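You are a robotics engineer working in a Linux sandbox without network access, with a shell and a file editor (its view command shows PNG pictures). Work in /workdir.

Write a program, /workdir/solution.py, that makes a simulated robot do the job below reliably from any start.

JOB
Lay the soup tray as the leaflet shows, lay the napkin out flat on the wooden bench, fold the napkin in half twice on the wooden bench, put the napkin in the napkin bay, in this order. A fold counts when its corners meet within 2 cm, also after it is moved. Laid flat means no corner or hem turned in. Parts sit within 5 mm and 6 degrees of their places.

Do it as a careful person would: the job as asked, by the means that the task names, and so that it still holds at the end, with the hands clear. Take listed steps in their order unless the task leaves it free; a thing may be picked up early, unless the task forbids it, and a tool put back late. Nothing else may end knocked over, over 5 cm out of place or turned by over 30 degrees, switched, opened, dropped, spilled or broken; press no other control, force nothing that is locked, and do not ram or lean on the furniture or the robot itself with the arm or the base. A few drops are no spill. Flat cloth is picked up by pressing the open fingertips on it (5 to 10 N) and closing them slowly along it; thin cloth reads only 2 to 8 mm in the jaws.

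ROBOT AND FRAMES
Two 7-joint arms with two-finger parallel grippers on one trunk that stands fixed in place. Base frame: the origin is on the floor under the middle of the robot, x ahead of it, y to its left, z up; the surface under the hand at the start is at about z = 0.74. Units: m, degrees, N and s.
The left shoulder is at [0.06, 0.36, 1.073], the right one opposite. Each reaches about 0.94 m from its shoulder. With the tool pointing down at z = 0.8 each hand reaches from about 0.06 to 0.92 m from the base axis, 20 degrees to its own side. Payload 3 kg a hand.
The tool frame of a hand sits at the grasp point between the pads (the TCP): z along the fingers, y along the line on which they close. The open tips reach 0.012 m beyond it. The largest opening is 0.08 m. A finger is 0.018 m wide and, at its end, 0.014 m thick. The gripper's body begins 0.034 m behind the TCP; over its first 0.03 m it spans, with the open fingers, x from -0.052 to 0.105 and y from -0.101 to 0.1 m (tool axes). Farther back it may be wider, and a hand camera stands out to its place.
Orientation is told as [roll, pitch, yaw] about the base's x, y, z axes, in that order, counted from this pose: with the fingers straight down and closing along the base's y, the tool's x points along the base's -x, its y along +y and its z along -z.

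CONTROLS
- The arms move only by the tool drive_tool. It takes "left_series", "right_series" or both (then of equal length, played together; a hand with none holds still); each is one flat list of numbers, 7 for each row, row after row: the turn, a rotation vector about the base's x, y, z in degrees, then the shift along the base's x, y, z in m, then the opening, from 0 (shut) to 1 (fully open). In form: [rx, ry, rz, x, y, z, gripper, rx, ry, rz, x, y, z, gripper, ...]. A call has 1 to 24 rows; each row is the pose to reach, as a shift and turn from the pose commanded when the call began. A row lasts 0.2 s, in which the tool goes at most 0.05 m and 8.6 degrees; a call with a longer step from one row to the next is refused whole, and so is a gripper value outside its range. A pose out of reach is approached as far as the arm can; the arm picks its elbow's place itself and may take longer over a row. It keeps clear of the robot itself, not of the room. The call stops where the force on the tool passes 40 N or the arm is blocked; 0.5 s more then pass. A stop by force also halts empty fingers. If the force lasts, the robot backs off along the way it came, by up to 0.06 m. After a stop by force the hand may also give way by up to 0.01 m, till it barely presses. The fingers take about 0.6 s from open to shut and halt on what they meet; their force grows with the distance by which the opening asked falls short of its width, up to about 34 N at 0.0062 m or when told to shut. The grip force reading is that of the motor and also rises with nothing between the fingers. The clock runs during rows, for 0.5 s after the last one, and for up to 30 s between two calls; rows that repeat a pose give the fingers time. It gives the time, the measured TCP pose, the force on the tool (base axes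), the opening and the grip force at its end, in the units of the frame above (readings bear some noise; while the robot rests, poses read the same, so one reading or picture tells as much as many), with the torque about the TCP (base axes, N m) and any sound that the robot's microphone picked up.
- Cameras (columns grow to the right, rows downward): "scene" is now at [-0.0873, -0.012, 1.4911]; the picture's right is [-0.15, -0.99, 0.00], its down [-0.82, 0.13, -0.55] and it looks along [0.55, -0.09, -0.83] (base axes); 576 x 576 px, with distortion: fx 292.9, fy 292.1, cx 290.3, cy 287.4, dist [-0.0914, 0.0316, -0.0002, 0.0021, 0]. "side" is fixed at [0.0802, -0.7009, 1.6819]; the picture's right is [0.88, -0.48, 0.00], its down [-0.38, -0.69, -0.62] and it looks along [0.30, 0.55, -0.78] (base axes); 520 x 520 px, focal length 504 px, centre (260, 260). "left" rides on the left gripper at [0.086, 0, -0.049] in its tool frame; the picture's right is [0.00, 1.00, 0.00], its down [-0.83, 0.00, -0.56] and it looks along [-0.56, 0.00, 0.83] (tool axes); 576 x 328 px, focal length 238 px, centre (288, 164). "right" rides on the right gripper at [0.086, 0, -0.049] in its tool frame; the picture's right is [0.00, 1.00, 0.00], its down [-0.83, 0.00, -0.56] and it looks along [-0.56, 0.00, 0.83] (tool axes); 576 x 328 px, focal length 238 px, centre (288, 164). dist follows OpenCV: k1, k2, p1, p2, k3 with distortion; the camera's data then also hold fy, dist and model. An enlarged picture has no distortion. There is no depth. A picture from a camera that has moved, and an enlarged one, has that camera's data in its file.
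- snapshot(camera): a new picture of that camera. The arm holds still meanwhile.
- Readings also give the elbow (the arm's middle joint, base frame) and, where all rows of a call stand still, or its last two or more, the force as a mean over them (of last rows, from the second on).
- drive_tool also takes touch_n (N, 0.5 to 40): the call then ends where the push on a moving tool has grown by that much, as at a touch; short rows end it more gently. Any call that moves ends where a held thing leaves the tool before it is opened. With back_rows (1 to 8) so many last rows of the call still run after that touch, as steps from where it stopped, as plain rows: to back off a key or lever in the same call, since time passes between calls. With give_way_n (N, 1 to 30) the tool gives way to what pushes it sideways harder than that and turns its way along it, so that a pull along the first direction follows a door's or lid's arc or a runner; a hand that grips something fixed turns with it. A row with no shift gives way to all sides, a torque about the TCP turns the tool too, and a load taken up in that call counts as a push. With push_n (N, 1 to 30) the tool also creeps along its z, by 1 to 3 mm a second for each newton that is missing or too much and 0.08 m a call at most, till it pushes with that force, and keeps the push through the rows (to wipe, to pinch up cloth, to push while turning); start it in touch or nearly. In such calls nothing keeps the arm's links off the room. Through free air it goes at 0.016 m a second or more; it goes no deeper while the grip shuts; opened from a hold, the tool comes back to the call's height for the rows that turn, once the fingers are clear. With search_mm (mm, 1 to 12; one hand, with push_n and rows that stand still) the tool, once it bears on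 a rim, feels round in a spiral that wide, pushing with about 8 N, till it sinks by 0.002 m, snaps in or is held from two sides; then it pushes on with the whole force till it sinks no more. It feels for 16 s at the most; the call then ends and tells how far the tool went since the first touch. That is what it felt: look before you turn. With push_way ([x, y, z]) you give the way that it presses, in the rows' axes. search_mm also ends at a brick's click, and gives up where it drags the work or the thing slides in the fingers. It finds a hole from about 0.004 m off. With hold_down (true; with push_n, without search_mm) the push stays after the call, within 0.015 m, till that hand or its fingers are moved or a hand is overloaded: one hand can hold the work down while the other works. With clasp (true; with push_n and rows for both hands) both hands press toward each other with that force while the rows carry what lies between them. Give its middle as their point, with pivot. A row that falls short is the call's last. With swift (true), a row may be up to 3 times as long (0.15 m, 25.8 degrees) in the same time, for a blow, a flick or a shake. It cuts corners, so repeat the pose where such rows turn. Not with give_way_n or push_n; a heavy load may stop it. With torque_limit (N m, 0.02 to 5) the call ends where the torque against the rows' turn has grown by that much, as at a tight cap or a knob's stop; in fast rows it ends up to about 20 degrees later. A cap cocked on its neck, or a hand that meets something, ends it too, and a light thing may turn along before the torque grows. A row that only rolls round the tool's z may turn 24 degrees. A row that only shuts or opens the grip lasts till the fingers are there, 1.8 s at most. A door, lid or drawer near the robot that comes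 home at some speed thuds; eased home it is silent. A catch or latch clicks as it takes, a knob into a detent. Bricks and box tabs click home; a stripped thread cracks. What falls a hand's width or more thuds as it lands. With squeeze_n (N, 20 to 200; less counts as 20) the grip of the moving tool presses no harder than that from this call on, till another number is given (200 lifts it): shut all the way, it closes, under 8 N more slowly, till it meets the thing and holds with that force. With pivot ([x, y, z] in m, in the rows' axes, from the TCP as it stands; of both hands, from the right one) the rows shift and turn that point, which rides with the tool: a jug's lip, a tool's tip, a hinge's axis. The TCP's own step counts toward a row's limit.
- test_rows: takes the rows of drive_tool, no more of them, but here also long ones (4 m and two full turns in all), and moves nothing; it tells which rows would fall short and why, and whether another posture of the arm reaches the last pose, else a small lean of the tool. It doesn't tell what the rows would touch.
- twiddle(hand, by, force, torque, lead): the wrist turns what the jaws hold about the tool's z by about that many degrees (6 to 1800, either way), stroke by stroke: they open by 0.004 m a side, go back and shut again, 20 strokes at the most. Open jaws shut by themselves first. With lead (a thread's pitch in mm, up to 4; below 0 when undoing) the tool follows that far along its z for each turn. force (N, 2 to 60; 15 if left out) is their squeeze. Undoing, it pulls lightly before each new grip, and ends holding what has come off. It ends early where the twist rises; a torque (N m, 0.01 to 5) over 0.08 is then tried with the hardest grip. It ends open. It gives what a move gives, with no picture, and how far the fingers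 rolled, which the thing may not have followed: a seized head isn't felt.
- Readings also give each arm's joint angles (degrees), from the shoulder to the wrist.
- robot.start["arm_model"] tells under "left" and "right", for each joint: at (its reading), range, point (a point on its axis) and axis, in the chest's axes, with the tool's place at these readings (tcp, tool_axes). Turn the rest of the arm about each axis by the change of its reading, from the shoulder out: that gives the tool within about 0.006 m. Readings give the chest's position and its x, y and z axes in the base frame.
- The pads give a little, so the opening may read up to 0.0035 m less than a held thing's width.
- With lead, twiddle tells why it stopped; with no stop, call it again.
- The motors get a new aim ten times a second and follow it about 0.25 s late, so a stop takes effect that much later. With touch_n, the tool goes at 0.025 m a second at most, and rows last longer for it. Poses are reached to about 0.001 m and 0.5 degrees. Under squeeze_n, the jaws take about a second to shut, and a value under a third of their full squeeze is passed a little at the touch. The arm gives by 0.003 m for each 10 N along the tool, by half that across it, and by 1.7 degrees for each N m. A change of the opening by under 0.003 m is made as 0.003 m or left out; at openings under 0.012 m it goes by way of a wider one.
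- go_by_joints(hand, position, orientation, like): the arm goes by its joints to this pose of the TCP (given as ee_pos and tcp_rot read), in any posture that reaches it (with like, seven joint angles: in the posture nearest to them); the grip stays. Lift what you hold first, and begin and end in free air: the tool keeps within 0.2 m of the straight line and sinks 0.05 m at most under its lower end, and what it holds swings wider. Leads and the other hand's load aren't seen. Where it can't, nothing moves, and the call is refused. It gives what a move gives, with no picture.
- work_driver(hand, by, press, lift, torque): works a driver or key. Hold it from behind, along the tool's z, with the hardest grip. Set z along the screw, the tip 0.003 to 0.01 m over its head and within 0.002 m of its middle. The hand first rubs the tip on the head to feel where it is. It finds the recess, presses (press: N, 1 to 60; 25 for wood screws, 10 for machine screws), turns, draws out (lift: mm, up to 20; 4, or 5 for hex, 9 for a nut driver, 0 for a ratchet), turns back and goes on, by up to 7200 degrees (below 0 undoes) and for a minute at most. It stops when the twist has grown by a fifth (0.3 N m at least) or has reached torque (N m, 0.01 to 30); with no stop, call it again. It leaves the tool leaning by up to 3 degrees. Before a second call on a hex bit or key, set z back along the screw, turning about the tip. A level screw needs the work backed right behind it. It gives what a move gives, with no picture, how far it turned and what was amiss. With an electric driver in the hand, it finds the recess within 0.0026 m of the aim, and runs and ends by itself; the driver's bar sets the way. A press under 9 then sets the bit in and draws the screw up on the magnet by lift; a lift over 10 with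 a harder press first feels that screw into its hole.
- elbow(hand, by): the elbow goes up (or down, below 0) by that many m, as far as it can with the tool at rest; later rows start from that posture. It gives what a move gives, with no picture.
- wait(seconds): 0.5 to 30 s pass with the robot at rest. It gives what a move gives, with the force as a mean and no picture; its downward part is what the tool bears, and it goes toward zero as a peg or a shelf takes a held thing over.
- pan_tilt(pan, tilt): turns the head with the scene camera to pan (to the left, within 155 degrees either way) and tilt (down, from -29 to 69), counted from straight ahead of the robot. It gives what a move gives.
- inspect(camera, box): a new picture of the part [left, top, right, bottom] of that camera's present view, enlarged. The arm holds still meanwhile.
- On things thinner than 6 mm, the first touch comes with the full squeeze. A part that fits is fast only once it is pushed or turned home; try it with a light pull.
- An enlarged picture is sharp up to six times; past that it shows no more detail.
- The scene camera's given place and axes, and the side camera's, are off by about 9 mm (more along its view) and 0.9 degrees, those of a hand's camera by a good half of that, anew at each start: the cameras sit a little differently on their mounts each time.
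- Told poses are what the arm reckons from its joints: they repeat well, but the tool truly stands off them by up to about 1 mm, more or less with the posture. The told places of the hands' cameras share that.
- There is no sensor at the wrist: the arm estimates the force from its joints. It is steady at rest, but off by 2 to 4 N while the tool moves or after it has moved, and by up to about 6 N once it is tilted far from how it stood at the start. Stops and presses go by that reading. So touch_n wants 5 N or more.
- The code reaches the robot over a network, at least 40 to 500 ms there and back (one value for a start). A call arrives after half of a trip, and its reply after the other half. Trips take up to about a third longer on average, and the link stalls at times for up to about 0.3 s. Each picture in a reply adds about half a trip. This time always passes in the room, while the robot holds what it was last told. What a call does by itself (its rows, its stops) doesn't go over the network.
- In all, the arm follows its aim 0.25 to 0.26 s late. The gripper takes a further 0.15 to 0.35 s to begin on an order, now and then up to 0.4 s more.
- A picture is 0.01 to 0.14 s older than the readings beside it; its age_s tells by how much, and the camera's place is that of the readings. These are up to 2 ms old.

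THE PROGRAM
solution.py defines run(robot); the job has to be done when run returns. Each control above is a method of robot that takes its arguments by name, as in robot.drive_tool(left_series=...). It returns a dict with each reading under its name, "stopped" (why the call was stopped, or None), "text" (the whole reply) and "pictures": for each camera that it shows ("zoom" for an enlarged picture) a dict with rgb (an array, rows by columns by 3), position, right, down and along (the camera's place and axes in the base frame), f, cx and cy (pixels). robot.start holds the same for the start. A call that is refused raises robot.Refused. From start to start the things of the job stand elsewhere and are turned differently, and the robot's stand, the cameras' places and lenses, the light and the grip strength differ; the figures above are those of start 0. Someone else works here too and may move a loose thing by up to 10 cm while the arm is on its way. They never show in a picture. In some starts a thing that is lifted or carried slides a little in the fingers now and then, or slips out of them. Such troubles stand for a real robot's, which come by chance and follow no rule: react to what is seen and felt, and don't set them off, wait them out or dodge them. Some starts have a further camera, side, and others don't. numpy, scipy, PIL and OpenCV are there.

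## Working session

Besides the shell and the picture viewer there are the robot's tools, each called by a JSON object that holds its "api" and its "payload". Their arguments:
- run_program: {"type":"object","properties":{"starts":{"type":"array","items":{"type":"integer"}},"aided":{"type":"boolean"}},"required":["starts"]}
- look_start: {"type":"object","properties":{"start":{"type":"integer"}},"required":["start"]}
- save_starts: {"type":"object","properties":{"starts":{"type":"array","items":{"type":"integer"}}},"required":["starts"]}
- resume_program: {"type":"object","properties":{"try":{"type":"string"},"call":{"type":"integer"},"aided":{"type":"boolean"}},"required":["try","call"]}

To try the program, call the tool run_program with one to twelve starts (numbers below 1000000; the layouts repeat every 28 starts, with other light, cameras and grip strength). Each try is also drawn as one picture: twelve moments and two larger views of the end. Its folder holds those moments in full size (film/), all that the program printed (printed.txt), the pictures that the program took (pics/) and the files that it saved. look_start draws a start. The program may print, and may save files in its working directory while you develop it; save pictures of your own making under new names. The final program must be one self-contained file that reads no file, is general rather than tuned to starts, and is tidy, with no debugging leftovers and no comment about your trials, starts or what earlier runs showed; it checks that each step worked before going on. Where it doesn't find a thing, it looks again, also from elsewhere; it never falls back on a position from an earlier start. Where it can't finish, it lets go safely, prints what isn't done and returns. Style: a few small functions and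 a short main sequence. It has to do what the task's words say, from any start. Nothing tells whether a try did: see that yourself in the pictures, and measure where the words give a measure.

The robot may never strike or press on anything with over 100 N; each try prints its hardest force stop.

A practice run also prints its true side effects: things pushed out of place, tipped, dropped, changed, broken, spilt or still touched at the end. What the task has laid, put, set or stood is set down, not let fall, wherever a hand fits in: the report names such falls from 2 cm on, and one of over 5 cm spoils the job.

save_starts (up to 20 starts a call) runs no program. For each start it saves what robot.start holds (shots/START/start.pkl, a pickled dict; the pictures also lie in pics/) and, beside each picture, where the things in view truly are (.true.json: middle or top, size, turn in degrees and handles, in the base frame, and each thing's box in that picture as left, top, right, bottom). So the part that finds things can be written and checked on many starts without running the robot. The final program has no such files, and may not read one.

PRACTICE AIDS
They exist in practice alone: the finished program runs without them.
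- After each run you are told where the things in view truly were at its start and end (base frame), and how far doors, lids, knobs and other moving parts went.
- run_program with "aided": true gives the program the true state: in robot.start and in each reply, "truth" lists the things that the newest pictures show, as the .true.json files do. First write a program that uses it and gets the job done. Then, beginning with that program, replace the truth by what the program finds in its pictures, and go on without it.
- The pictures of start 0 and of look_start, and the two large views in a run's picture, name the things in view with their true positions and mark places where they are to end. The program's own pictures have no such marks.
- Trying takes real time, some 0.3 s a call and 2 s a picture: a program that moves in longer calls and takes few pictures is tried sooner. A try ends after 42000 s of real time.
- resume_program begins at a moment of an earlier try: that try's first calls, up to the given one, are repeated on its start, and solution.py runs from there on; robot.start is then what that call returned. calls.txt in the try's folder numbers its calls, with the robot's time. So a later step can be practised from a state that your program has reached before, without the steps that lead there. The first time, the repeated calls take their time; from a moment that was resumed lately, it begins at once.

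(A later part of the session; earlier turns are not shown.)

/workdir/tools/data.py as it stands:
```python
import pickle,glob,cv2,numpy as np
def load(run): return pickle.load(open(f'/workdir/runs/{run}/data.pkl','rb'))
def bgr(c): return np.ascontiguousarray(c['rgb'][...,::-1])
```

View /workdir/view/a.png

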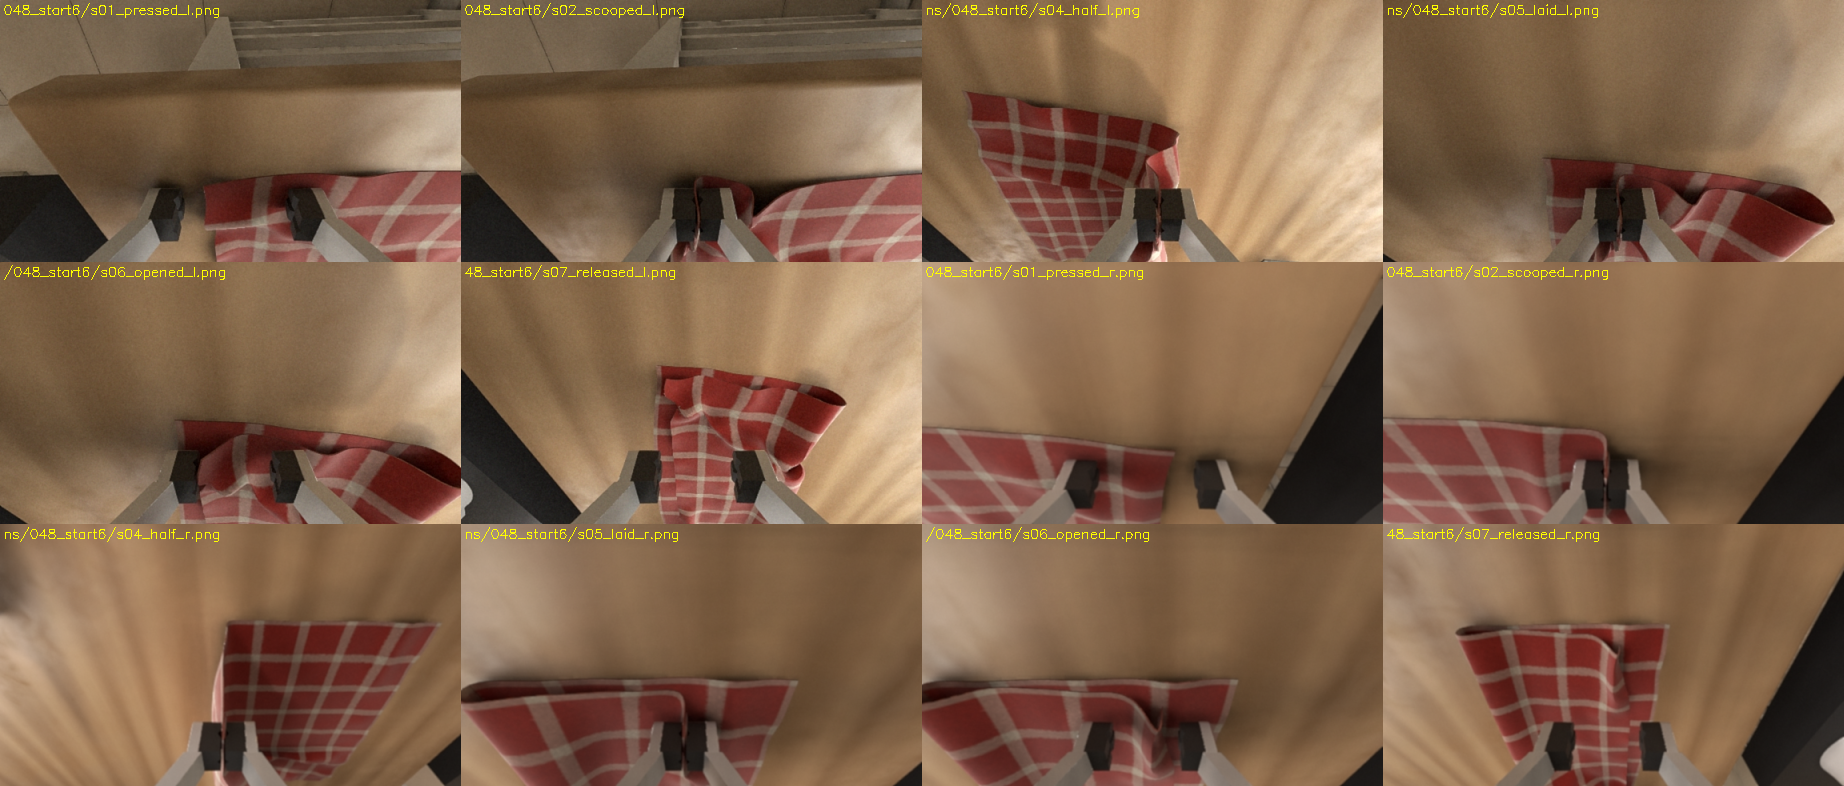

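```bash
cd /workdir && cat part/20_views.py part/50_bench.py
```

```text
# ---------------------------------------------------------------- pictures

class View:
    """A picture and its camera; mount is the camera's offset (turn, shift) in its own axes.

    tint holds log(red / green) and log(green / blue) less those of the bench's wood, light the log brightness.
    """

    def __init__(self, picture, mount=np.zeros(6), wood=(0.22, 0.35)):
        self.picture = picture
        self.rgb = picture["rgb"].astype(np.float32)
        self.smooth = cv2.GaussianBlur(self.rgb, (0, 0), 0.7)
        self.told = Rot.from_matrix([picture[k] for k in ("right", "down", "along")]).as_matrix()
        self.free = np.ones(self.rgb.shape[:2], np.uint8)
        logs = np.log(cv2.GaussianBlur(self.rgb, (0, 0), 1.0) + 6)
        self.tint = logs[..., :2] - logs[..., 1:] - wood
        self.light = logs.mean(2) - np.percentile(logs.mean(2), 70)
        self.remount(mount)

    def remount(self, mount):
        self.eye = self.picture["position"] + mount[3:] @ self.told
        self.axes = Rot.from_rotvec(-mount[:3]).as_matrix() @ self.told

    def project(self, points):
        q = (points - self.eye) @ self.axes.T
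        return q[..., :2] / np.maximum(q[..., 2:], 1e-3) * self.picture["f"] + [self.picture["cx"], self.picture["cy"]]

    def sample(self, image, pixels):
        """The image's values at these pixels, zero outside the picture."""
        flat = (pixels - 0.5).astype(np.float32).reshape(-1, pixels.shape[-2] if pixels.ndim > 2 else 1, 2)
        return cv2.remap(image, flat, None, cv2.INTER_LINEAR).reshape(pixels.shape[:-1] + image.shape[2:])

    def sees(self, points):
        return self.sample(self.free, self.project(points)) > 0

    def cover(self, points, grow=0):
        """The pixels within the points' hull, grown by so many pixels."""
        mask = np.zeros_like(self.free)
        points = points[(points - self.eye) @ self.axes[2] > 0.015]
        if len(points):
            hull = cv2.convexHull(np.int32(np.clip(self.project(points), -4000, 4000)))
            cv2.fillConvexPoly(mask, hull, 1)
            if grow:
                cv2.polylines(mask, [hull], True, 1, 2 * grow)
        return mask

    def without(self, pieces):
        """The same view with these pieces masked out."""
        view = copy.copy(self)
        for piece in pieces:
            view.free = view.free & ~self.cover(piece.skin(), 2)
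        return view

    def scale(self, points):
        """Pixels for each metre at these points."""
        return self.picture["f"] / np.maximum((points - self.eye) @ self.axes[2], 0.02)


class Edges:
    """Where a model's edges show in a view, sought along their normals within reach (m)."""

    def __init__(self, view, points, tangents, outward, reach, contrast):
        pixels = view.project(points)
        along = unit(view.project(points + 1e-4 * tangents) - pixels)
        normal = along[:, ::-1] * [1, -1]
        normal *= np.sign(((view.project(points + 1e-4 * outward) - pixels) * normal).sum(1) + 1e-12)[:, None]
        span = max(1.5, reach * np.median(view.scale(points)))
        steps = np.linspace(-span, span, 2 * int(min(3 * span, 24)) + 1)
        line = pixels[:, None] + steps[:, None] * normal[:, None]
        gap = max(0.8, span / 12) * normal[:, None]
        step = contrast(view.sample(view.smooth, line - gap), view.sample(view.smooth, line + gap))
        best = np.clip((step * (1 - 0.4 * (steps / span) ** 2)).argmax(1), 1, len(steps) - 2)
        before, peak, after = (step[np.arange(len(best)), best + k] for k in (-1, 0, 1))
        summit = np.clip((after - before) / (2 * np.maximum(2 * peak - before - after, 1e-6)), -1, 1)
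        self.view, self.normal = view, normal
        self.found = pixels + (steps[best] + summit * (steps[1] - steps[0]))[:, None] * normal
        self.shown = view.sample(view.free, line[:, [0, -1]]).all(1)
        self.weight = np.clip(peak, 0, 1) * self.shown

    def misses(self, points):
        """How far, in pixels, the points lie from the edges that were found."""
        return ((self.view.project(points) - self.found) * self.normal).sum(1)


def darker_inside(inner, outer):
    return (outer - inner).sum(-1) / 45


def much_darker_inside(inner, outer):
    return np.log((outer.sum(-1) + 25) / (inner.sum(-1) + 25)) / 0.3


def any_change(inner, outer):
    change = np.log((outer + 50) / (inner + 50))
    light = change.mean(-1, keepdims=True)
    return np.sqrt((light[..., 0] / 0.1) ** 2 + (((change - light) / 0.04) ** 2).sum(-1))


# ---------------------------------------------------------------- the bench and what stands on it

CELL, CORNER, CELLS = 0.002, np.array([-0.1, -1.0]), (650, 950)
MARGINS = (0.004, 0.007, 0.011, 0.018)
COUNTS = {"lid": 1, "bowl": 1, "tumbler": 1, "stand": 1, "coaster": 1, "shaker": 1, "dish": 3}
WARE, REST = (0.48, -0.47), {"left": np.array([0.42, 0.56, 1.02]), "right": np.array([0.42, -0.56, 1.02])}


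def cells(points):
    index = np.clip(np.rint((np.asarray(points)[..., :2] - CORNER) / CELL).astype(int), 0, np.subtract(CELLS, 1))
    return index[..., 0], index[..., 1]


def disc(radius):
    reach = int(radius / CELL + 0.5)
    return np.uint8(np.hypot(*np.mgrid[-reach:reach + 1, -reach:reach + 1]) <= radius / CELL + 0.3)


def tray_points(tray):
    tops = [box((x0, y0, height), (x1, y1, height), 0.003) for x0, y0, x1, y1, height in WALLS]
    points = np.vstack([*tops, box((-0.16, -0.145, 0), (0.16, 0.145, 0), 0.005), TRAY_EDGES[:, [0, 1, 4]]])
    return np.c_[on_tray(tray, points), FLOOR + points[:, 2]]


def leaflet_body(leaflet):
    """The leaflet's sloping face and the prop behind it."""
    across, up, _ = box((-0.21, 0, 0), (0.21, 0.4, 0), 0.005).T
    points = leaflet_points(leaflet[None], across, up)[0]
    return np.c_[points[:, :2], np.minimum(points[:, 2], BENCH + 0.267)]


def moved_with(piece, before, after):
    """The piece after the tray under it has gone from one pose to the other."""
    return piece.within(at(before, 0), turn(UP, before[2])).moved(at(after, 0), turn(UP, after[2]))


class Relief:
    """The height of what stands on the bench, cell by cell, grown sideways by each of the margins."""

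    def __init__(self, ground_heights, points):
        heights = ground_heights.copy()
        np.maximum.at(heights, cells(points), points[:, 2])
        self.grown = np.array([cv2.dilate(heights, disc(margin)) for margin in MARGINS])

    def rise(self, points):
        """For each margin, how far the points would have to rise to be clear."""
        return (self.grown[(slice(None), *cells(points))] - points[:, 2]).max(1)

    def crowding(self, points):
        return np.dot(self.rise(points) > -0.001, (20, 3, 1, 0.3))


class Bench:
    """Where everything was last seen, and the moves that keep clear of it. held is the piece in the right tool's frame."""

    def __init__(self, arms):
        self.arms, self.tray, self.leaflet, self.held, self.front, self.left = arms, None, None, None, None, None
        self.pieces, self.vacated = [], []
        self.heights = np.full(CELLS, BENCH, np.float32)
        for shoulder in SHOULDER.values():
            cv2.circle(self.heights, tuple(int(k) for k in cells(shoulder)[::-1]), int(0.11 / CELL), 1.15, -1)

    def relief(self, without=None):
        points = [np.zeros((0, 3))] + [piece.skin() for piece in self.pieces if piece is not without]
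        points += [] if self.tray is None else [tray_points(self.tray)]
        points += [] if self.leaflet is None else [leaflet_body(self.leaflet)]
        return Relief(self.heights, np.vstack(points))

    def room(self, xy):
        """Whether a piece can stand here, as far as the leaflet and the clutter go."""
        ahead, across = in_tray(self.leaflet, xy)
        return self.heights[cells(xy)] < BENCH + 0.02 and not (-0.005 < ahead < 0.25 and abs(across) < 0.21)

    def is_on_tray(self, xy):
        return np.all(abs(in_tray(self.tray, xy)) < [0.16, 0.145])

    def levels(self, xy):
        """The heights of what a piece may stand on here."""
        return (FLOOR,) if self.is_on_tray(xy) else (BENCH, BENCH + 0.01)

    def route(self, hand, position, rotation):
        """Poses that lead up, across at the lowest safe height, and down to this pose."""
        relief, start = self.relief(), self.arms.pose(hand)
        solid = np.vstack([hand_points(self.arms.width(hand))] + ([self.held.skin()] if self.held and hand == "right" else []))
        yaws = [yaw_and_lean(hand, *pose)[0] for pose in (start, (position, rotation))]
        count = int(max(np.linalg.norm(position - start[0]) / 0.04, abs(yaws[1] - yaws[0]) / 6.5)) + 2
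        straight = between(hand, start, (position, rotation), np.linspace(0, 1, count))
        level, way = BENCH, straight
        for _ in range(2):
            rises = [(p[2], relief.rise(solid @ r.T + p)[-1] + 0.015) for p, r in way]
            level = max([level] + [z + rise for z, rise in rises if rise > 0])
            way = [eased(hand, at(p, max(p[2], level)), r) for p, r in straight]
        return way[int(start[0][2] > level):] + [(position, rotation)] * int(position[2] < level)

    def travel(self, hand, position, rotation, opening=None):
        """Move over everything on the bench to this pose, or as near to it as the arm comes with ease."""
        for _ in range(2):
            way = self.route(hand, position, rotation)
            stopped = self.arms.go(*({hand: (*pose, opening if k else None)} for k, pose in enumerate(way, len(way) == 1)))
            if not stopped or "left the tool" in stopped:
                return
            here, turned = self.arms.pose(hand)
            self.arms.go({hand: eased(hand, at(here, max(here[2], BENCH + 0.22)), turned)})
            self.arms.repose(hand, *eased(hand, at(position, max(position[2], BENCH + 0.24)), rotation))
        raise Unfinished(f"the {hand} arm cannot get to {np.round(position, 2)}")

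    def rest(self, hand):
        self.travel(hand, REST[hand], tool(0), FULLY_OPEN)

    def look(self, hand):
        return self.arms.look(hand).without([self.held.moved(*self.arms.pose("right"))] if self.held else [])

    def view(self, hand, xy, span, yaw, slant, z=BENCH):
        self.travel(hand, *viewpoint(at(xy, z), span, yaw, slant), None if self.held else FULLY_OPEN)
        return self.look(hand)

    def set_tray(self, tray):
        """Take this for the tray's pose; what stands on it has gone along."""
        self.pieces = [moved_with(p, self.tray, tray) if self.is_on_tray(p.middle) else p for p in self.pieces]
        self.tray = tray

    def find_tray(self, hand):
        """Find the tray, and by it this camera's true place on its mount and the colour of the bench's wood."""
        arms, side = self.arms, 1 if hand == "right" else -1
        for xy in ((0.45, -0.05), (0.45, -0.25), (0.45, 0.1), (0.38, -0.1)):
            overview = self.view(hand, xy, 0.48, 0, 0)
            tray, _, quality = fit_tray(search_tray(overview), [overview])
            note("tray searched", tray, quality)  # DEV
            if quality > 0.3:
                self.set_tray(tray)
                yaw = heading(at(tray, 0) - SHOULDER[hand])
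                views = [overview] + [self.view(hand, tray, span, yaw + side * a, slant) for span, a, slant in ((0.34, 60, 15), (0.26, -90, 20))]
                views = [view.without(self.pieces) for view in views]
                tray, mount, quality = fit_tray(tray, views, arms.mount[hand], (0.014, 0.01, 0.006, 0.003, 0.002))
                note_tray("tray", tray, quality, mount)  # DEV
                if quality > 0.5:
                    self.set_tray(tray)
                    arms.mount[hand], arms.wood[hand] = mount, arms.wood[hand] + wood_tint(overview, tray)
                    return
        raise Unfinished("the tray was not found")

    def find_edges(self):
        """Where the bench ends in front and on the left: lines that two views agree on, with less yellow beyond."""
        corner, step, rises = np.array([0.18, self.tray[1] + 0.26]), np.repeat([-1.0, 1.0], 4), []
        for middle in ((0.25, 0.1), (0.32, 0.18)):
            view = self.view("left", corner + middle, 0.45, 0, 0)
            yellow = ground(view, view.tint.sum(2), BENCH, corner, (170, 260), CELL)
            rises.append([np.correlate(np.median(yellow[:110, :130], axis=1), step), np.correlate(np.median(yellow[90:], axis=0), -step)])
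        self.front, self.left = corner + CELL * np.array([np.minimum(*rise).argmax() + 4 for rise in zip(*rises)])
        note("edges", self.front, self.left)  # DEV

    def follow_tray(self, view):
        """Bring the tray's pose up to date by this view, or seek the tray anew if it has been moved."""
        tray, _, quality = fit_tray(self.tray, [view.without(self.pieces)], reaches=(0.005, 0.002, 0.001), slack=(0.002, 0.002, 0.3))
        note_tray("local", tray, quality)  # DEV
        if quality > 0.45:
            self.set_tray(tray)
        else:
            self.find_tray("right")

    def find_leaflet(self):
        self.leaflet = search_leaflet([self.view("right", (0.72, y), 0.5, yaw, 42) for y, yaw in ((-0.02, 0), (-0.2, 0))])
        note_leaflet(self.leaflet)  # DEV

    def note_clutter(self, views):
        """Enter the tableware's board and the cloth that lies about, both more yellow than the bench."""
        for yellow, z, top in ((0.14, 0.01, 0.01), (0.44, 0.03, 0.06)):
            seen = [ground(view, view.free, BENCH + z, CORNER, CELLS, CELL) for view in views]
            shown = [ground(view, view.free & (view.tint[..., 1] > yellow), BENCH + z, CORNER, CELLS, CELL) for view in views]
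            patch = cv2.morphologyEx(np.uint8(sum(shown) > 0.6 * sum(seen)), cv2.MORPH_OPEN, disc(0.012))
            self.heights = np.maximum(self.heights, BENCH + top * patch.astype(np.float32))

    def missing(self):
        return {kind: count - have for kind, count in COUNTS.items() if (have := sum(p.kind == kind for p in self.pieces)) < count}

    def find_pieces(self, near):
        """Look round this place, then over the rest of the bench, till every piece is found."""
        places = [(near, 0.42, 0), (near, 0.32, 35), (WARE, 0.42, 20), (self.tray, 0.42, 0), ((0.6, -0.55), 0.42, 0),
                  ((0.4, -0.65), 0.42, 0), ((0.45, 0.1), 0.42, 35)]
        for xy, span, yaw in places:
            if not self.missing():
                return
            views = [self.view("right", xy, span, yaw + a, slant) for a, slant in ((90, 25), (0, 0), (-70, 25))]
            self.note_clutter(views)
            for kind, count in self.missing().items():
                self.pieces += search_pieces(kind, count, views, self, xy, 1.6 * span)
        if self.missing():
            raise Unfinished("not found: " + ", ".join(self.missing()))

    def beside(self, piece):
        """The pieces but this one and those that it stands on or under."""
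        return [other for other in self.pieces if distance(other.middle, piece.middle) > 0.02]

    def seen_again(self, piece, view):
        """The piece as this view shows it, or None if it is no longer about there."""
        view = view.without(self.beside(piece))
        fit = fit_piece(piece, [view], SLIDING, (0.005, 0.003, 0.002))
        fit.colour = coloured_share(fit, [view])
        note_piece("again", fit, piece)  # DEV
        return fit if convincing(fit) and np.linalg.norm(fit.middle - piece.middle) < 0.012 else None

    def refresh(self, piece, view):
        """The piece as this view shows it; if it is gone, it is sought and None returned."""
        seen = self.seen_again(piece, view)
        if seen:
            self.pieces[self.pieces.index(piece)] = seen
        else:
            self.seek([piece])
        return seen

    def check_pieces(self, view, pieces):
        """Seek again those of these pieces that this view should show where they were, and does not."""
        self.seek([piece for piece in pieces
                   if view.without(self.beside(piece)).sees(piece.skin()).mean() > 0.7 and not self.seen_again(piece, view)])

    def measure(self, piece):
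        """Fit the piece anew from three sides, or else seek it."""
        yaw = heading(piece.middle - SHOULDER["right"]) + 30
        views = [self.view("right", piece.middle, 0.24, yaw + a, 25, piece.middle[2]).without(self.beside(piece)) for a in (80, 0, -80)]
        fit = best_fit(piece.kind, piece.middle, [piece.lowest()], views)
        note_piece("measured", fit, piece)  # DEV
        if convincing(fit):
            self.pieces[self.pieces.index(piece)] = fit
        else:
            self.seek([piece])

    def seek(self, gone):
        self.pieces = [piece for piece in self.pieces if piece not in gone]
        if gone:
            self.find_pieces(gone[0].middle)
```

```bash
cd /workdir && ls runs | tr '\n' ' ' | cut -c1-2500; echo; ls runs/008*; tail -c 2500 runs/008_start6/solution.py; cut -c1-220 runs/008_start6/log.txt | tail -30
```

```text
003_start0 004_start0 005_start0 005_start1 005_start2 005_start3 006_start0 006_start1 006_start3 006_start4 006_start6 006_start7 007_start6 008_start6 009_start6 010_start6 011_start6 012_start6 013_start6 014_start6 015_start6 016_start6 017_start6 018_start6 019_start6 020_start6 021_start6 022_start6 023_start6 024_start6 025_start6 026_start0 027_start6 028_start6 029_start6 030_start6 031_start6 032_start6 033_start6 034_start6 035_start6 036_start0 036_start1 036_start12 036_start13 036_start26 036_start5 037_start0 038_start0 039_start0 039_start3 040_start0 040_start3 041_start1 041_start13 041_start5 041_start7 042_start12 042_start13 042_start15 042_start26 043_start6 044_start0 044_start1 044_start11 044_start13 044_start3 044_start6 045_start13 046_start0 046_start1 046_start11 046_start12 046_start13 046_start15 046_start21 046_start23 046_start25 046_start3 046_start5 046_start6 047_start0 047_start1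 047_start11 047_start12 047_start13 047_start15 047_start21 047_start23 047_start25 047_start3 047_start5 047_start6 048_start6 

calls.txt
film
film.png
log.txt
o1.png
o2.png
o3.png
pics
printed.txt
solution.py
=[xy[0],xy[1],Z+0.019]; R=ori(yaw)
        g[h]=[([xy[0],xy[1],Z+0.07],R,o),(p,R,o)]
    b.go(g,hold=1)
    b.go({h:[(None,),(b.pos(h)+np.r_[shift*pts[h][2],0],None,0.1)] for h in pts},rows=4,push_n=f)
    b.go({h:[(b.pos(h)+[0,0,0.001],None,0)] for h in pts},hold=2)
    return {h:b.now[h+'_gripper_width']>0.0006 for h in pts}
N=[0]
def look(b,xy,z=1.05):
    b.go({'left':[([xy[0]+0.05,xy[1],z],ori(0,20),1)]})
    c=b.snap('left'); t=b.nap(); im=ortho(c)
    N[0]+=1; cv2.imwrite('o%d.png'%N[0],im[::-1,::-1,::-1][250:850,150:750])
    return t
def way(*ws): return {h:[k[h] for k in ws] for h in ws[0]}
def unit(v): return v/np.linalg.norm(v)
def ang(v): return np.degrees(np.arctan2(v[1],v[0]))
def arc(p,q,h,n=8,z1=Z+0.022):
    return [np.r_[p+(q-p)*(1-np.cos(a))/2, z1+h*np.sin(a)] for a in np.linspace(0,np.pi,n+1)[1:]]
def run(robot):
    b=B(robot); b.snap('left'); t=b.nap(); xf=0.24; y0=0.38
    K=np.array(t['own_corners'])[:,:2]; A,Bc=K[1],K[2]
    u=unit(Bc-A); n=np.array([u[1],-u[0]]); yaw=ang(n)
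    pr=A+0.014*u+0.008*n; pl=Bc-0.014*u+0.008*n
    b.go({'right':[([pr[0],pr[1],0.95],ori(yaw+90))],'left':[P('left',[pl[0]+0.04,pl[1],0.95],yaw+90)]})
    print(pinch(b,{'right':(pr,yaw+90,n),'left':(pl,yaw+90,n)},shift=0.012))
    b.snap('left'); b.snap('right'); b.nap()
    qr=K[0]+0.016*u; ql=K[3]-0.016*u
    ar=arc(b.pos('right')[:2],qr,0.11); al=arc(b.pos('left')[:2],ql,0.11)
    b.go(way(*[{'right':P('right',r,yaw+90),'left':P('left',l,yaw+90)} for r,l in zip(ar,al)]))
    b.snap('left'); b.snap('right'); b.nap()
    b.go({h:[(None,None,0.4),(b.pos(h)+[0.01,0,0.07],)] for h in ('left','right')},rows=3)
    b.go({'right':[([0.4,0.0,1.05],ori(60))]})
    t=look(b,(0.5,y0))
    K=np.array(t['own_corners'])[:,:2]
    L=(K[2]+K[3])/2-0.075*n; R=(K[0]+K[1])/2-0.075*n
    p=L-0.008*u
    print(pinch(b,{'left':(p,yaw,-u)},shift=0.012))
    b.snap('left'); b.nap()
    b.go({'left':[(a,) for a in arc(b.pos('left')[:2],R,0.11,z1=Z+0.026)]})
    b.snap('left'); b.nap()
    b.go({'left':[(None,None,0.4),(b.pos('left')+[0,-0.01,0.07],)]},rows=3)
    t=look(b,(0.5,0.33))
    K=np.array(t['own_corners'])[:,:2]
    p=K.mean(0)-0.075*n+0.025*u
    print(pinch(b,{'left':(p,yaw+90,u)},o=0.7))
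    b.snap('left'); b.nap()
    b.go({'left':[([p[0],p[1]+0.03,0.95],)]},hold=2)
    b.snap('scene',[100,150,260,310]); b.nap()
    b.go({'left':[([0.5,0.42,0.91],),([0.5,0.27,0.77],)]})
    b.go({'left':[(None,None,0.6),(b.pos('left')+[0,0,0.07],)]},rows=3)
    t=look(b,(0.5,0.33))
go 98.3 (real 5.1) None ('right', [0.3154, 0.2702, 0.7539], [0.4, -0.5, 88.1], [-2.0, -0.7, -1.0], 0.0018, 17.5) ('left', [0.3237, 0.5211, 0.7544], [0.0, 0.0, 87.9], [0.1, -0.1, -0.4], 0.0018, 23.0) []
{'right': True, 'left': True}
   napkin [[0.591, 0.228, 0.741], [0.315, 0.256, 0.743], [0.325, 0.545, 0.753], [0.597, 0.531, 0.742]] 0.89 0.759
go 102.1 (real 17.0) None ('right', [0.6029, 0.2474, 0.7652], [-8.0, -9.5, 88.9], [-1.2, 2.0, 0.1], 0.0018, 17.5) ('left', [0.6049, 0.5128, 0.7631], [-0.2, 0.0, 88.1], [-1.1, -2.4, 0.1], 0.0018, 22.9) []
   napkin [[0.589, 0.229, 0.741], [0.604, 0.235, 0.75], [0.605, 0.536, 0.76], [0.608, 0.528, 0.741]] 0.46 0.766
go 105.1 (real 17.7) None ('left', [0.6131, 0.5147, 0.8322], [-0.1, 0.1, 88.1], [-0.4, 0.8, 0.0], 0.0319, 0.0) ('right', [0.612, 0.2471, 0.8328], [-7.9, -9.3, 88.8], [0.0, -1.8, -0.4], 0.0319, 0.1) []
go 107.5 (real 3.4) None ('right', [0.4002, -0.0003, 1.049], [-0.1, -0.2, 59.8], [-0.8, -1.5, -1.2], 0.0319, 0.1) []
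go 110.5 (real 3.6) None ('left', [0.5496, 0.3798, 1.05], [0.2, 19.7, 0.1], [-0.6, -1.1, -0.7], 0.0801, 0.0) []
   napkin [[0.591, 0.228, 0.741], [0.606, 0.239, 0.752], [0.567, 0.51, 0.761], [0.608, 0.528, 0.741]] 0.47 0.762
go 114.0 (real 7.9) None ('left', [0.5122, 0.5133, 0.7594], [0.0, 0.0, -1.9], [0.0, 0.9, -0.2], 0.04, 0.1) []
go 116.9 (real 12.5) None ('left', [0.5123, 0.5013, 0.7541], [0.1, 0.0, -1.8], [1.1, 0.2, 7.3], 0.0066, 3.1) []
go 118.1 (real 5.3) None ('left', [0.5118, 0.5014, 0.7542], [0.2, -0.1, -1.8], [0.4, 0.8, 4.6], 0.0, 17.5) []
{'left': False}
   napkin [[0.591, 0.228, 0.741], [0.607, 0.239, 0.753], [0.552, 0.5, 0.742], [0.597, 0.525, 0.741]] 0.45 0.761
go 121.8 (real 7.9) None ('left', [0.5235, 0.2353, 0.7647], [0.2, 0.1, -1.8], [-0.2, 1.1, -0.8], 0.0, 17.9) []
   napkin [[0.591, 0.228, 0.741], [0.607, 0.239, 0.753], [0.555, 0.505, 0.743], [0.601, 0.526, 0.741]] 0.46 0.761
go 124.1 (real 5.3) None ('left', [0.5232, 0.2251, 0.8344], [0.2, 0.0, -1.8], [0.4, 0.2, -1.1], 0.0319, 0.1) []
go 126.0 (real 2.4) None ('left', [0.5499, 0.3306, 1.0496], [-0.3, 20.1, -0.1], [0.0, 0.3, -1.6], 0.0801, 0.1) []
   napkin [[0.591, 0.228, 0.741], [0.607, 0.239, 0.753], [0.555, 0.505, 0.743], [0.601, 0.526, 0.741]] 0.46 0.761
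go 129.9 (real 5.8) None ('left', [0.5145, 0.4013, 0.7592], [0.1, -0.1, 88.1], [-0.1, 0.7, 0.7], 0.055, 0.0) []
go 134.2 (real 19.9) stopped in row 8 (left hand): the held thing left the tool; the commanded pose is now the measured one ('left', [0.5148, 0.4022, 0.7541], [-0.4, -0.1, 88.5], [0.5, 0.0, -0.4], 0.0057, 0.3) []
go 135.4 (real 5.8) None ('left', [0.5148, 0.4022, 0.7542], [-0.4, -0.1, 88.5], [0.5, 0.1, -0.7], 0.0024, 15.9) []
{'left': True}
   napkin [[0.583, 0.231, 0.741], [0.598, 0.244, 0.754], [0.537, 0.507, 0.744], [0.584, 0.529, 0.741]] 0.42 0.771
go 137.5 (real 13.4) None ('left', [0.5141, 0.4319, 0.95], [-0.4, -0.1, 88.5], [0.7, -0.4, -1.1], 0.0024, 15.5) []
   napkin [[0.507, 0.396, 0.781], [0.559, 0.355, 0.782], [0.497, 0.54, 0.87], [0.482, 0.482, 0.819]] 0.18 0.966
go 139.4 (real 15.6) None ('left', [0.5006, 0.2691, 0.77], [-0.4, -0.2, 88.5], [-1.1, 2.0, -0.3], 0.0024, 15.4) []
go 141.4 (real 10.1) None ('left', [0.4998, 0.2693, 0.8403], [-0.4, -0.1, 88.5], [0.7, 1.5, -2.3], 0.0477, 0.0) []
go 144.4 (real 4.2) None ('left', [0.5504, 0.3305, 1.0499], [-0.1, 20.2, 0.1], [-1.1, 0.7, -2.0], 0.0777, 0.1) []
   napkin [[0.46, 0.37, 0.741], [0.55, 0.299, 0.741], [0.562, 0.422, 0.775], [0.505, 0.396, 0.741]] 0.24 0.79
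```

```bash
cd /workdir && cat dev/hooks.py dev/cloth_run.py dev/mock.py
```

```text
# ---- dev hooks
import time as _time, pickle as _pickle, os as _os
np.set_printoptions(suppress=True, precision=4, linewidth=200)
_KIND={'straw bowl stand':'stand','clay soup bowl':'bowl','soup bowl lid':'lid','sauce dish':'dish','cork coaster':'coaster','red clay tumbler':'tumbler','salt shaker':'shaker'}
_D={'log':None,'truth':[],'n':0,'t0':_time.time(),'sim':0,'calls':0}
def _fmt(x):
    if isinstance(x,(float,np.floating)): return '%.4g'%x
    if isinstance(x,(tuple,list)): return '('+' '.join(_fmt(y) for y in x)+')'
    if isinstance(x,np.ndarray): return '['+' '.join(_fmt(y) for y in np.round(x.astype(float),4).ravel())+']'
    return str(x)
def note(*a):
    line=' '.join(_fmt(x) for x in a)
    if _os.environ.get('OFFLINE'):
        if _os.environ['OFFLINE']=='1': print(line)
        return
    if _D['log'] is None: _D['log']=open('log.txt','a')
    _D['log'].write(line+'\n'); _D['log'].flush()
def note_move(arms,path,origin,options):
    s=arms.state; _D['sim']=s['time_s']
    note('  go t=%.1f r=%d'%(s['time_s'],_time.time()-_D['t0']),s['stopped'] or '',options or '',*[(h[0],np.array(s[h+'_ee_pos']),np.array(s[h+'_tcp_rot']),'err',round(1000*np.linalg.norm(s[h+'_ee_pos']-origin[h][0]),1),np.array(s[h+'_contact_force']),s[h+'_gripper_width'],s[h+'_grip_force']) for h in path])
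def note_view(arms,hand,reply,view):
    _D['n']+=1; _D['truth']=reply.get('truth') or []
    note('  view',_D['n'],hand,np.array(arms.state[hand+'_joint angles']))
    pic=dict(view.picture); pic['rgb']=cv2.imencode('.png',pic['rgb'])[1]
    pic.update(tcp=arms.pose(hand),width=arms.width(hand),mount=arms.mount[hand],wood=arms.wood[hand],truth=_D['truth'],hand=hand)
    _pickle.dump(pic,open('view%03d.pkl'%_D['n'],'wb'))
def _true(piece):
    T=[t for t in _D['truth'] if _KIND.get(t['name'])==piece.kind]
    if not T: return ''
    t=min(T,key=lambda t:distance(t['centre'],piece.middle))
    return 'true err %s tilt %s'%(_fmt(((piece.middle-t['centre'])*1000).round(1)),t['tilt'])
def note_piece(tag,piece,before=None):
    note(' ',tag,piece.kind,piece.middle,'tilt %.1f m %.2f c %.2f'%(piece.tilt(),piece.match,getattr(piece,'colour',-1)),'' if before is None else ('moved',((piece.middle-before.middle)*1000).round(1)),_true(piece))
def note_tray(tag,tray,quality,mount=None):
    T=[t for t in _D['truth'] if t['name']=='soup tray']
    note(' ',tag,tray,'q %.2f'%quality,'' if mount is None else np.r_[np.degrees(mount[:3]),mount[3:]*1000].round(2),T and (T[0]['centre'],T[0]['yaw']))
def note_leaflet(L):
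    T=[t for t in _D['truth'] if 'leaflet' in t['name']]
    note('  leaflet',L,T and L-np.r_[T[0]['centre'][:2]-.0965*towards(T[0]['yaw']+90),T[0]['yaw']+90])
def note_held(arms,held,seen):
    s=seen.within(*arms.pose('right')); T=[t for t in _D['truth'] if _KIND.get(t['name'])==held.kind]
    p,R=arms.pose('right')
    tr=T and ((min((np.array(t['centre']) for t in T),key=lambda c:distance(c,seen.middle))-p)@R-held.middle)*1000
    note('  held',held.kind,'seen-model',((s.middle-held.middle)*1000).round(1),'turn %.1f m %.2f'%(angle(s.axis,held.axis),seen.match),'true-model',tr if len(T)==0 else tr.round(1))
def _nap():
    T=[t for t in _D['truth'] if t['name']=='napkin']
    if not T: return 'napkin unseen'
    K=np.array(T[0]['own_corners']); _D['K']=K
    d=[int(round(1000*np.linalg.norm(K[i]-K[j]))) for i,j in ((0,1),(1,2),(2,3),(3,0),(0,2),(1,3))]
    return 'NAP open %.2f top %.3f d %s K %s'%(T[0]['lies_open'],T[0]['top_z'],d,(K*1000).round().astype(int).tolist())
def note_sheet(sheet):
    note(' sheet v%d share %.3f whole %d'%(_D['n'],sheet.share,sheet.whole),sheet.middle,_nap())
def note_cloth(arms,tag):
    if not _D.get('watch'): return note(' ',tag,[arms.width(h) for h in HANDS])
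    r=arms.robot.snapshot(camera='scene'); _D['truth']=r.get('truth') or []
    note(' ',tag,[arms.width(h) for h in HANDS],_nap())
import re as _re
def start_no(robot):
    m=_re.search(r'start(\d+)',_os.getcwd())
    key=tuple(np.round(robot.start['left_ee_pos'],3))
    return int(m[1]) if m else _STARTS.get(key,0)
def setup(robot):
    _D['watch']=True
    bench=Bench(Arms(robot))
    robot.pan_tilt(pan=18,tilt=52)
    bench.rest("right"); bench.find_tray("left"); bench.find_edges(); bench.rest("left")
    bench.find_tray("right"); bench.find_leaflet(); bench.travel("right",*STANDBY)
    for step in LAYING: bench.pieces.append(place_of(bench,step))
    _pickle.dump(dict(tray=bench.tray,leaflet=bench.leaflet,front=bench.front,left=bench.left,mount=bench.arms.mount,wood=bench.arms.wood),open('bench.pkl','wb'))
    return bench
def iron(bench,sheet):
    arms=bench.arms
    K=_D['K'].copy(); mid=K[:,:2].mean(0)
    for k in K:
        if k[2]<0.747: continue
        xy=k[:2]+0.010*unit(mid-k[:2])
        if xy[0]<bench.front+0.02 or xy[1]>bench.left-0.02: continue
        poses=min(({"left":(at(xy,LOW+0.004),tool(yaw,pitch))} for yaw in (-120,-60,0) for pitch in (0,-15,15)),key=lambda p:effort(bench.relief(),p,0))
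        note('iron',k,effort(bench.relief(),poses,0))
        if hover(bench,poses,0.0):
            arms.go({"left":()},rows=10,push_n=6)
            note_cloth(arms,'pressed')
            arms.go({"left":(arms.pose("left")[0]+0.06*UP,)},rows=3,hold=3)
            note_cloth(arms,'ironed')
    return look_at_napkin(bench,sheet.middle)
def run(robot):
    s=start_no(robot); note('start',s,_os.getcwd())
    v=_ORDER.index(s) if s in _ORDER else 0
    KNOB.update(inset=(10,4)[v%4==3],ends=(0.035,0.015)[v%4==3],inset1=(0.024,0.014)[v%2],grab=(0.046,0.056)[v//2%2],push=(12,15)[v//4%2])
    note('knob',KNOB)
    bench=setup(robot)
    square,strip=plan_square(bench),plan_strip(bench); note('plans',square,strip)
    try:
        sheet=spread(bench,square,(0.78,bench.left-0.2))
        if v%3==0: sheet=iron(bench,sheet)
        sheet=fold_once(bench,sheet,strip)
        sheet=sheet and fold_again(bench,sheet,strip[1])
        sheet=sheet and put_in_bay(bench,sheet,strip[1])
    except Unfinished as trouble: note('UNFINISHED',trouble)
    except Exception:
        import traceback; note('CRASH',traceback.format_exc())
_ORDER=[0,1,3,5,6,11,12,13,15,21,23,25]
_STARTS={(0.496, 0.175, 1.02): 0, (0.518, 0.177, 1.041): 1, (0.601, 0.231, 1.052): 2, (0.539, 0.196, 1.068): 3, (0.577, 0.224, 1.039): 4, (0.5, 0.152, 0.999): 5, (0.602, 0.341, 1.073): 6, (0.406, 0.056, 1.067): 7, (0.508, 0.179, 1.046): 8, (0.632, 0.28, 1.065): 9, (0.546, 0.287, 1.076): 10, (0.437, 0.278, 1.038): 11, (0.613, 0.281, 1.048): 12, (0.541, 0.272, 1.045): 13, (0.594, 0.186, 0.999): 14, (0.601, 0.212, 1.014): 15, (0.477, 0.274, 1.029): 16, (0.605, 0.242, 1.035): 17, (0.596, 0.336, 0.978): 18, (0.629, 0.187, 1.016): 19, (0.54, 0.174, 1.031): 20, (0.581, 0.255, 1.047): 21, (0.65, 0.253, 1.061): 22, (0.619, 0.213, 0.978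): 23, (0.637, 0.162, 1.003): 24, (0.577, 0.165, 1.036): 25, (0.564, 0.221, 0.999): 26, (0.492, 0.18, 1.069): 27}
"""mock.py RUN [extra.py]: run the cloth steps on a kinematic stand-in that replays RUN's napkin views"""
import sys; ARGS=sys.argv[1:]; sys.argv=sys.argv[:1]
import os; os.environ['OFFLINE']=os.environ.get('V','0')
exec(open('/workdir/dev/sheets.py').read())
class Mock:
    class Refused(Exception): pass
    def __init__(self,s):
        self.start=pickle.load(open('/workdir/shots/%d/start.pkl'%s,'rb')); self.s=dict(self.start); self.s['stopped']=None; self.n=0
    def drive_tool(self,**k):
        self.n+=1
        for h in HANDS:
            if h+'_series' in k:
                r=np.array(k[h+'_series']).reshape(-1,7); assert 1<=len(r)<=24
                d=np.diff(np.vstack([np.zeros(7),r]),axis=0); assert np.linalg.norm(d[:,3:6],axis=1).max()<=0.05,d
                R=Rot.from_rotvec(np.vstack([np.zeros(3),r[:,:3]]),degrees=True); assert np.degrees((R[1:]*R[:-1].inv()).magnitude()).max()<=8.6
                self.s[h+'_ee_pos']=list(np.array(self.s[h+'_ee_pos'])+r[-1,3:6])
                self.s[h+'_tcp_rot']=list((R[-1]*Rot.from_euler('xyz',self.s[h+'_tcp_rot'],degrees=True)).as_euler('xyz',degrees=True))
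                self.s[h+'_gripper_width']=max(0.002,r[-1,6]*.08); self.s[h+'_grip_force']=30*(r[-1,6]==0)
                self.s['time_s']+=len(r)*.2/2+.3
        return dict(self.s)
    def go_by_joints(self,hand,position,orientation,like):
        self.s[hand+'_ee_pos'],self.s[hand+'_tcp_rot']=position,orientation; return dict(self.s)
    def snapshot(self,camera): return dict(self.s,truth=DEV['truth'])
    def pan_tilt(self,**k): return dict(self.s)
    def wait(self,**k): return dict(self.s)
RUN=ARGS[0]; S=int(RUN.split('start')[1])%28
for f in ARGS[1:]: exec(open(f).read())
_seq=[d for d in sheets(RUN) if d['share']>0.06]
def look_at_napkin(bench,xy,span=0.42):
    d=_seq.pop(0) if len(_seq)>1 else _seq[0]
    sh=Sheet(getview(RUN,d['n']),d['mid'],BENCH+.001); note_sheet(sh); return sh
def setup(robot):
    bench=Bench(Arms(robot)); b=pickle.load(open(rundir(RUN)+'/bench.pkl','rb'))
    bench.tray,bench.leaflet,bench.front,bench.left=b['tray'],b['leaflet'],b['front'],b['left']
    for step in LAYING: bench.pieces.append(place_of(bench,step))
    return bench
_note=note
def note(*a):
    if a and a[0] in('CRASH','UNFINISHED'): print(*a)
    else: _note(*a)
r=Mock(S); t=time.time(); run(r); print('ok',r.n,'calls',round(time.time()-t),'s; views left',len(_seq))
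```

```bash
cd /workdir
cat dev/sheets.py dev/cl.py dev/lib.py; python dev/sheets.py 230 047_start1 047_start3 047_start5 047_start12
```

```text
"""sheets.py scale run... : every top view of the napkin with the grip chosen"""
exec(open('/workdir/dev/cl.py').read())
import re,ast
def sheets(run):
    out=[]
    for line in open(rundir(run)+'/log.txt'):
        m=re.match(r' sheet v(\d+) share (\S+) whole (\d) \[(\S+) (\S+)\] (.*)',line)
        if m:
            K=np.array(ast.literal_eval(m[6].split(' K ')[1]))/1000 if ' K ' in m[6] else None
            out.append(dict(n=int(m[1]),share=float(m[2]),mid=np.array([float(m[4]),float(m[5])]),K=K,grip=None,txt=''))
        m=re.match(r'(grip|fold \d) \(\[(\S+) (\S+)\] (\S+) (\S+)\) (.*)',line)
        if m: out[-1]['grip']=(np.array([float(m[2]),float(m[3])]),float(m[4]),float(m[5])); out[-1]['txt']=m[6][:10]
    return out
if len(sys.argv)>2:
    ims=[];labs=[]
    for run in sys.argv[2:]:
        for d in sheets(run):
            if d['share']<0.06: continue
            sh=Sheet(getview(run,d['n']),d['mid'],BENCH+.001)
            ims.append(cv2.resize(show(sh,0.48,d['K'],d['grip']),(int(sys.argv[1]),)*2,interpolation=cv2.INTER_AREA)); labs.append('%s v%d %.2f %s'%(run.split('start')[1],d['n'],d['share'],d['txt']))
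    mont(ims,'/workdir/view/a.png',max(1,1800//int(sys.argv[1])),1,labs)
__name__='x'
exec(open('/workdir/dev/plan2.py').read())
def show(sheet,size=0.46,K=None,grip=None,hems=True,pitch=0.001,middle=None):
    m=sheet.middle if middle is None else middle
    n=int(size/pitch); c=m-size/2
    im=ground(sheet.view,sheet.view.rgb,BENCH+.001,c,(n,n),pitch).astype(np.uint8)[::-1,::-1,::-1].copy()
    px=lambda p:(n-.5-(np.asarray(p)[...,:2]-c)/pitch)[...,::-1]
    if hems:
        for p,h in zip(sheet.outline,sheet.hems()): dots(im,px(p)[None],(255,int(255*h),0) if h<.5 else (0,255,0),20)
    if K is not None:
        for k,col in zip(K,[(0,255,255),(255,0,255),(255,255,0),(255,255,255)]): cv2.circle(im,tuple(np.int32(px(k)*16)),70,col,1,cv2.LINE_AA,4)
    if grip is not None and grip[0] is not None:
        for s in (1,-1): cv2.circle(im,tuple(np.int32(px(grip[0]+s*grip[2]*towards(grip[1])))),7,(255,0,0),-1)
    return im
import sys,glob,time,pickle,os; sys.path.insert(0,'/workdir/tools')
os.environ.setdefault('OFFLINE','1')
from data import load,bgr
from mont import mont
from truth import truth
_src=''.join(open(f).read() for f in sorted(glob.glob('/workdir/part/*.py')))+open('/workdir/dev/hooks.py').read()
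open('/tmp/_all.py','w').write(_src)
exec(compile(_src,'/tmp/_all.py','exec'))
DEV=_D
def dots(im,uv,col=(0,255,0),r=10):
    for u in np.clip(uv,-100,2000): cv2.circle(im,(int((u[0]-.5)*16),int((u[1]-.5)*16)),r,col,-1,cv2.LINE_AA,4)
KIND=_KIND
def rundir(run): return sorted(glob.glob('/workdir/runs/%s*'%run),key=len)[0]
def getview(run,n):
    c=pickle.load(open('%s/view%03d.pkl'%(rundir(run),n),'rb')); c['rgb']=cv2.imdecode(c['rgb'],1)
    v=View(c,c['mount'],c['wood']); p,R=c['tcp']; DEV['truth']=c['truth']
    for f in fingers(c['width']): v.free&=~v.cover(f@R.T+p,7)
    return v
```

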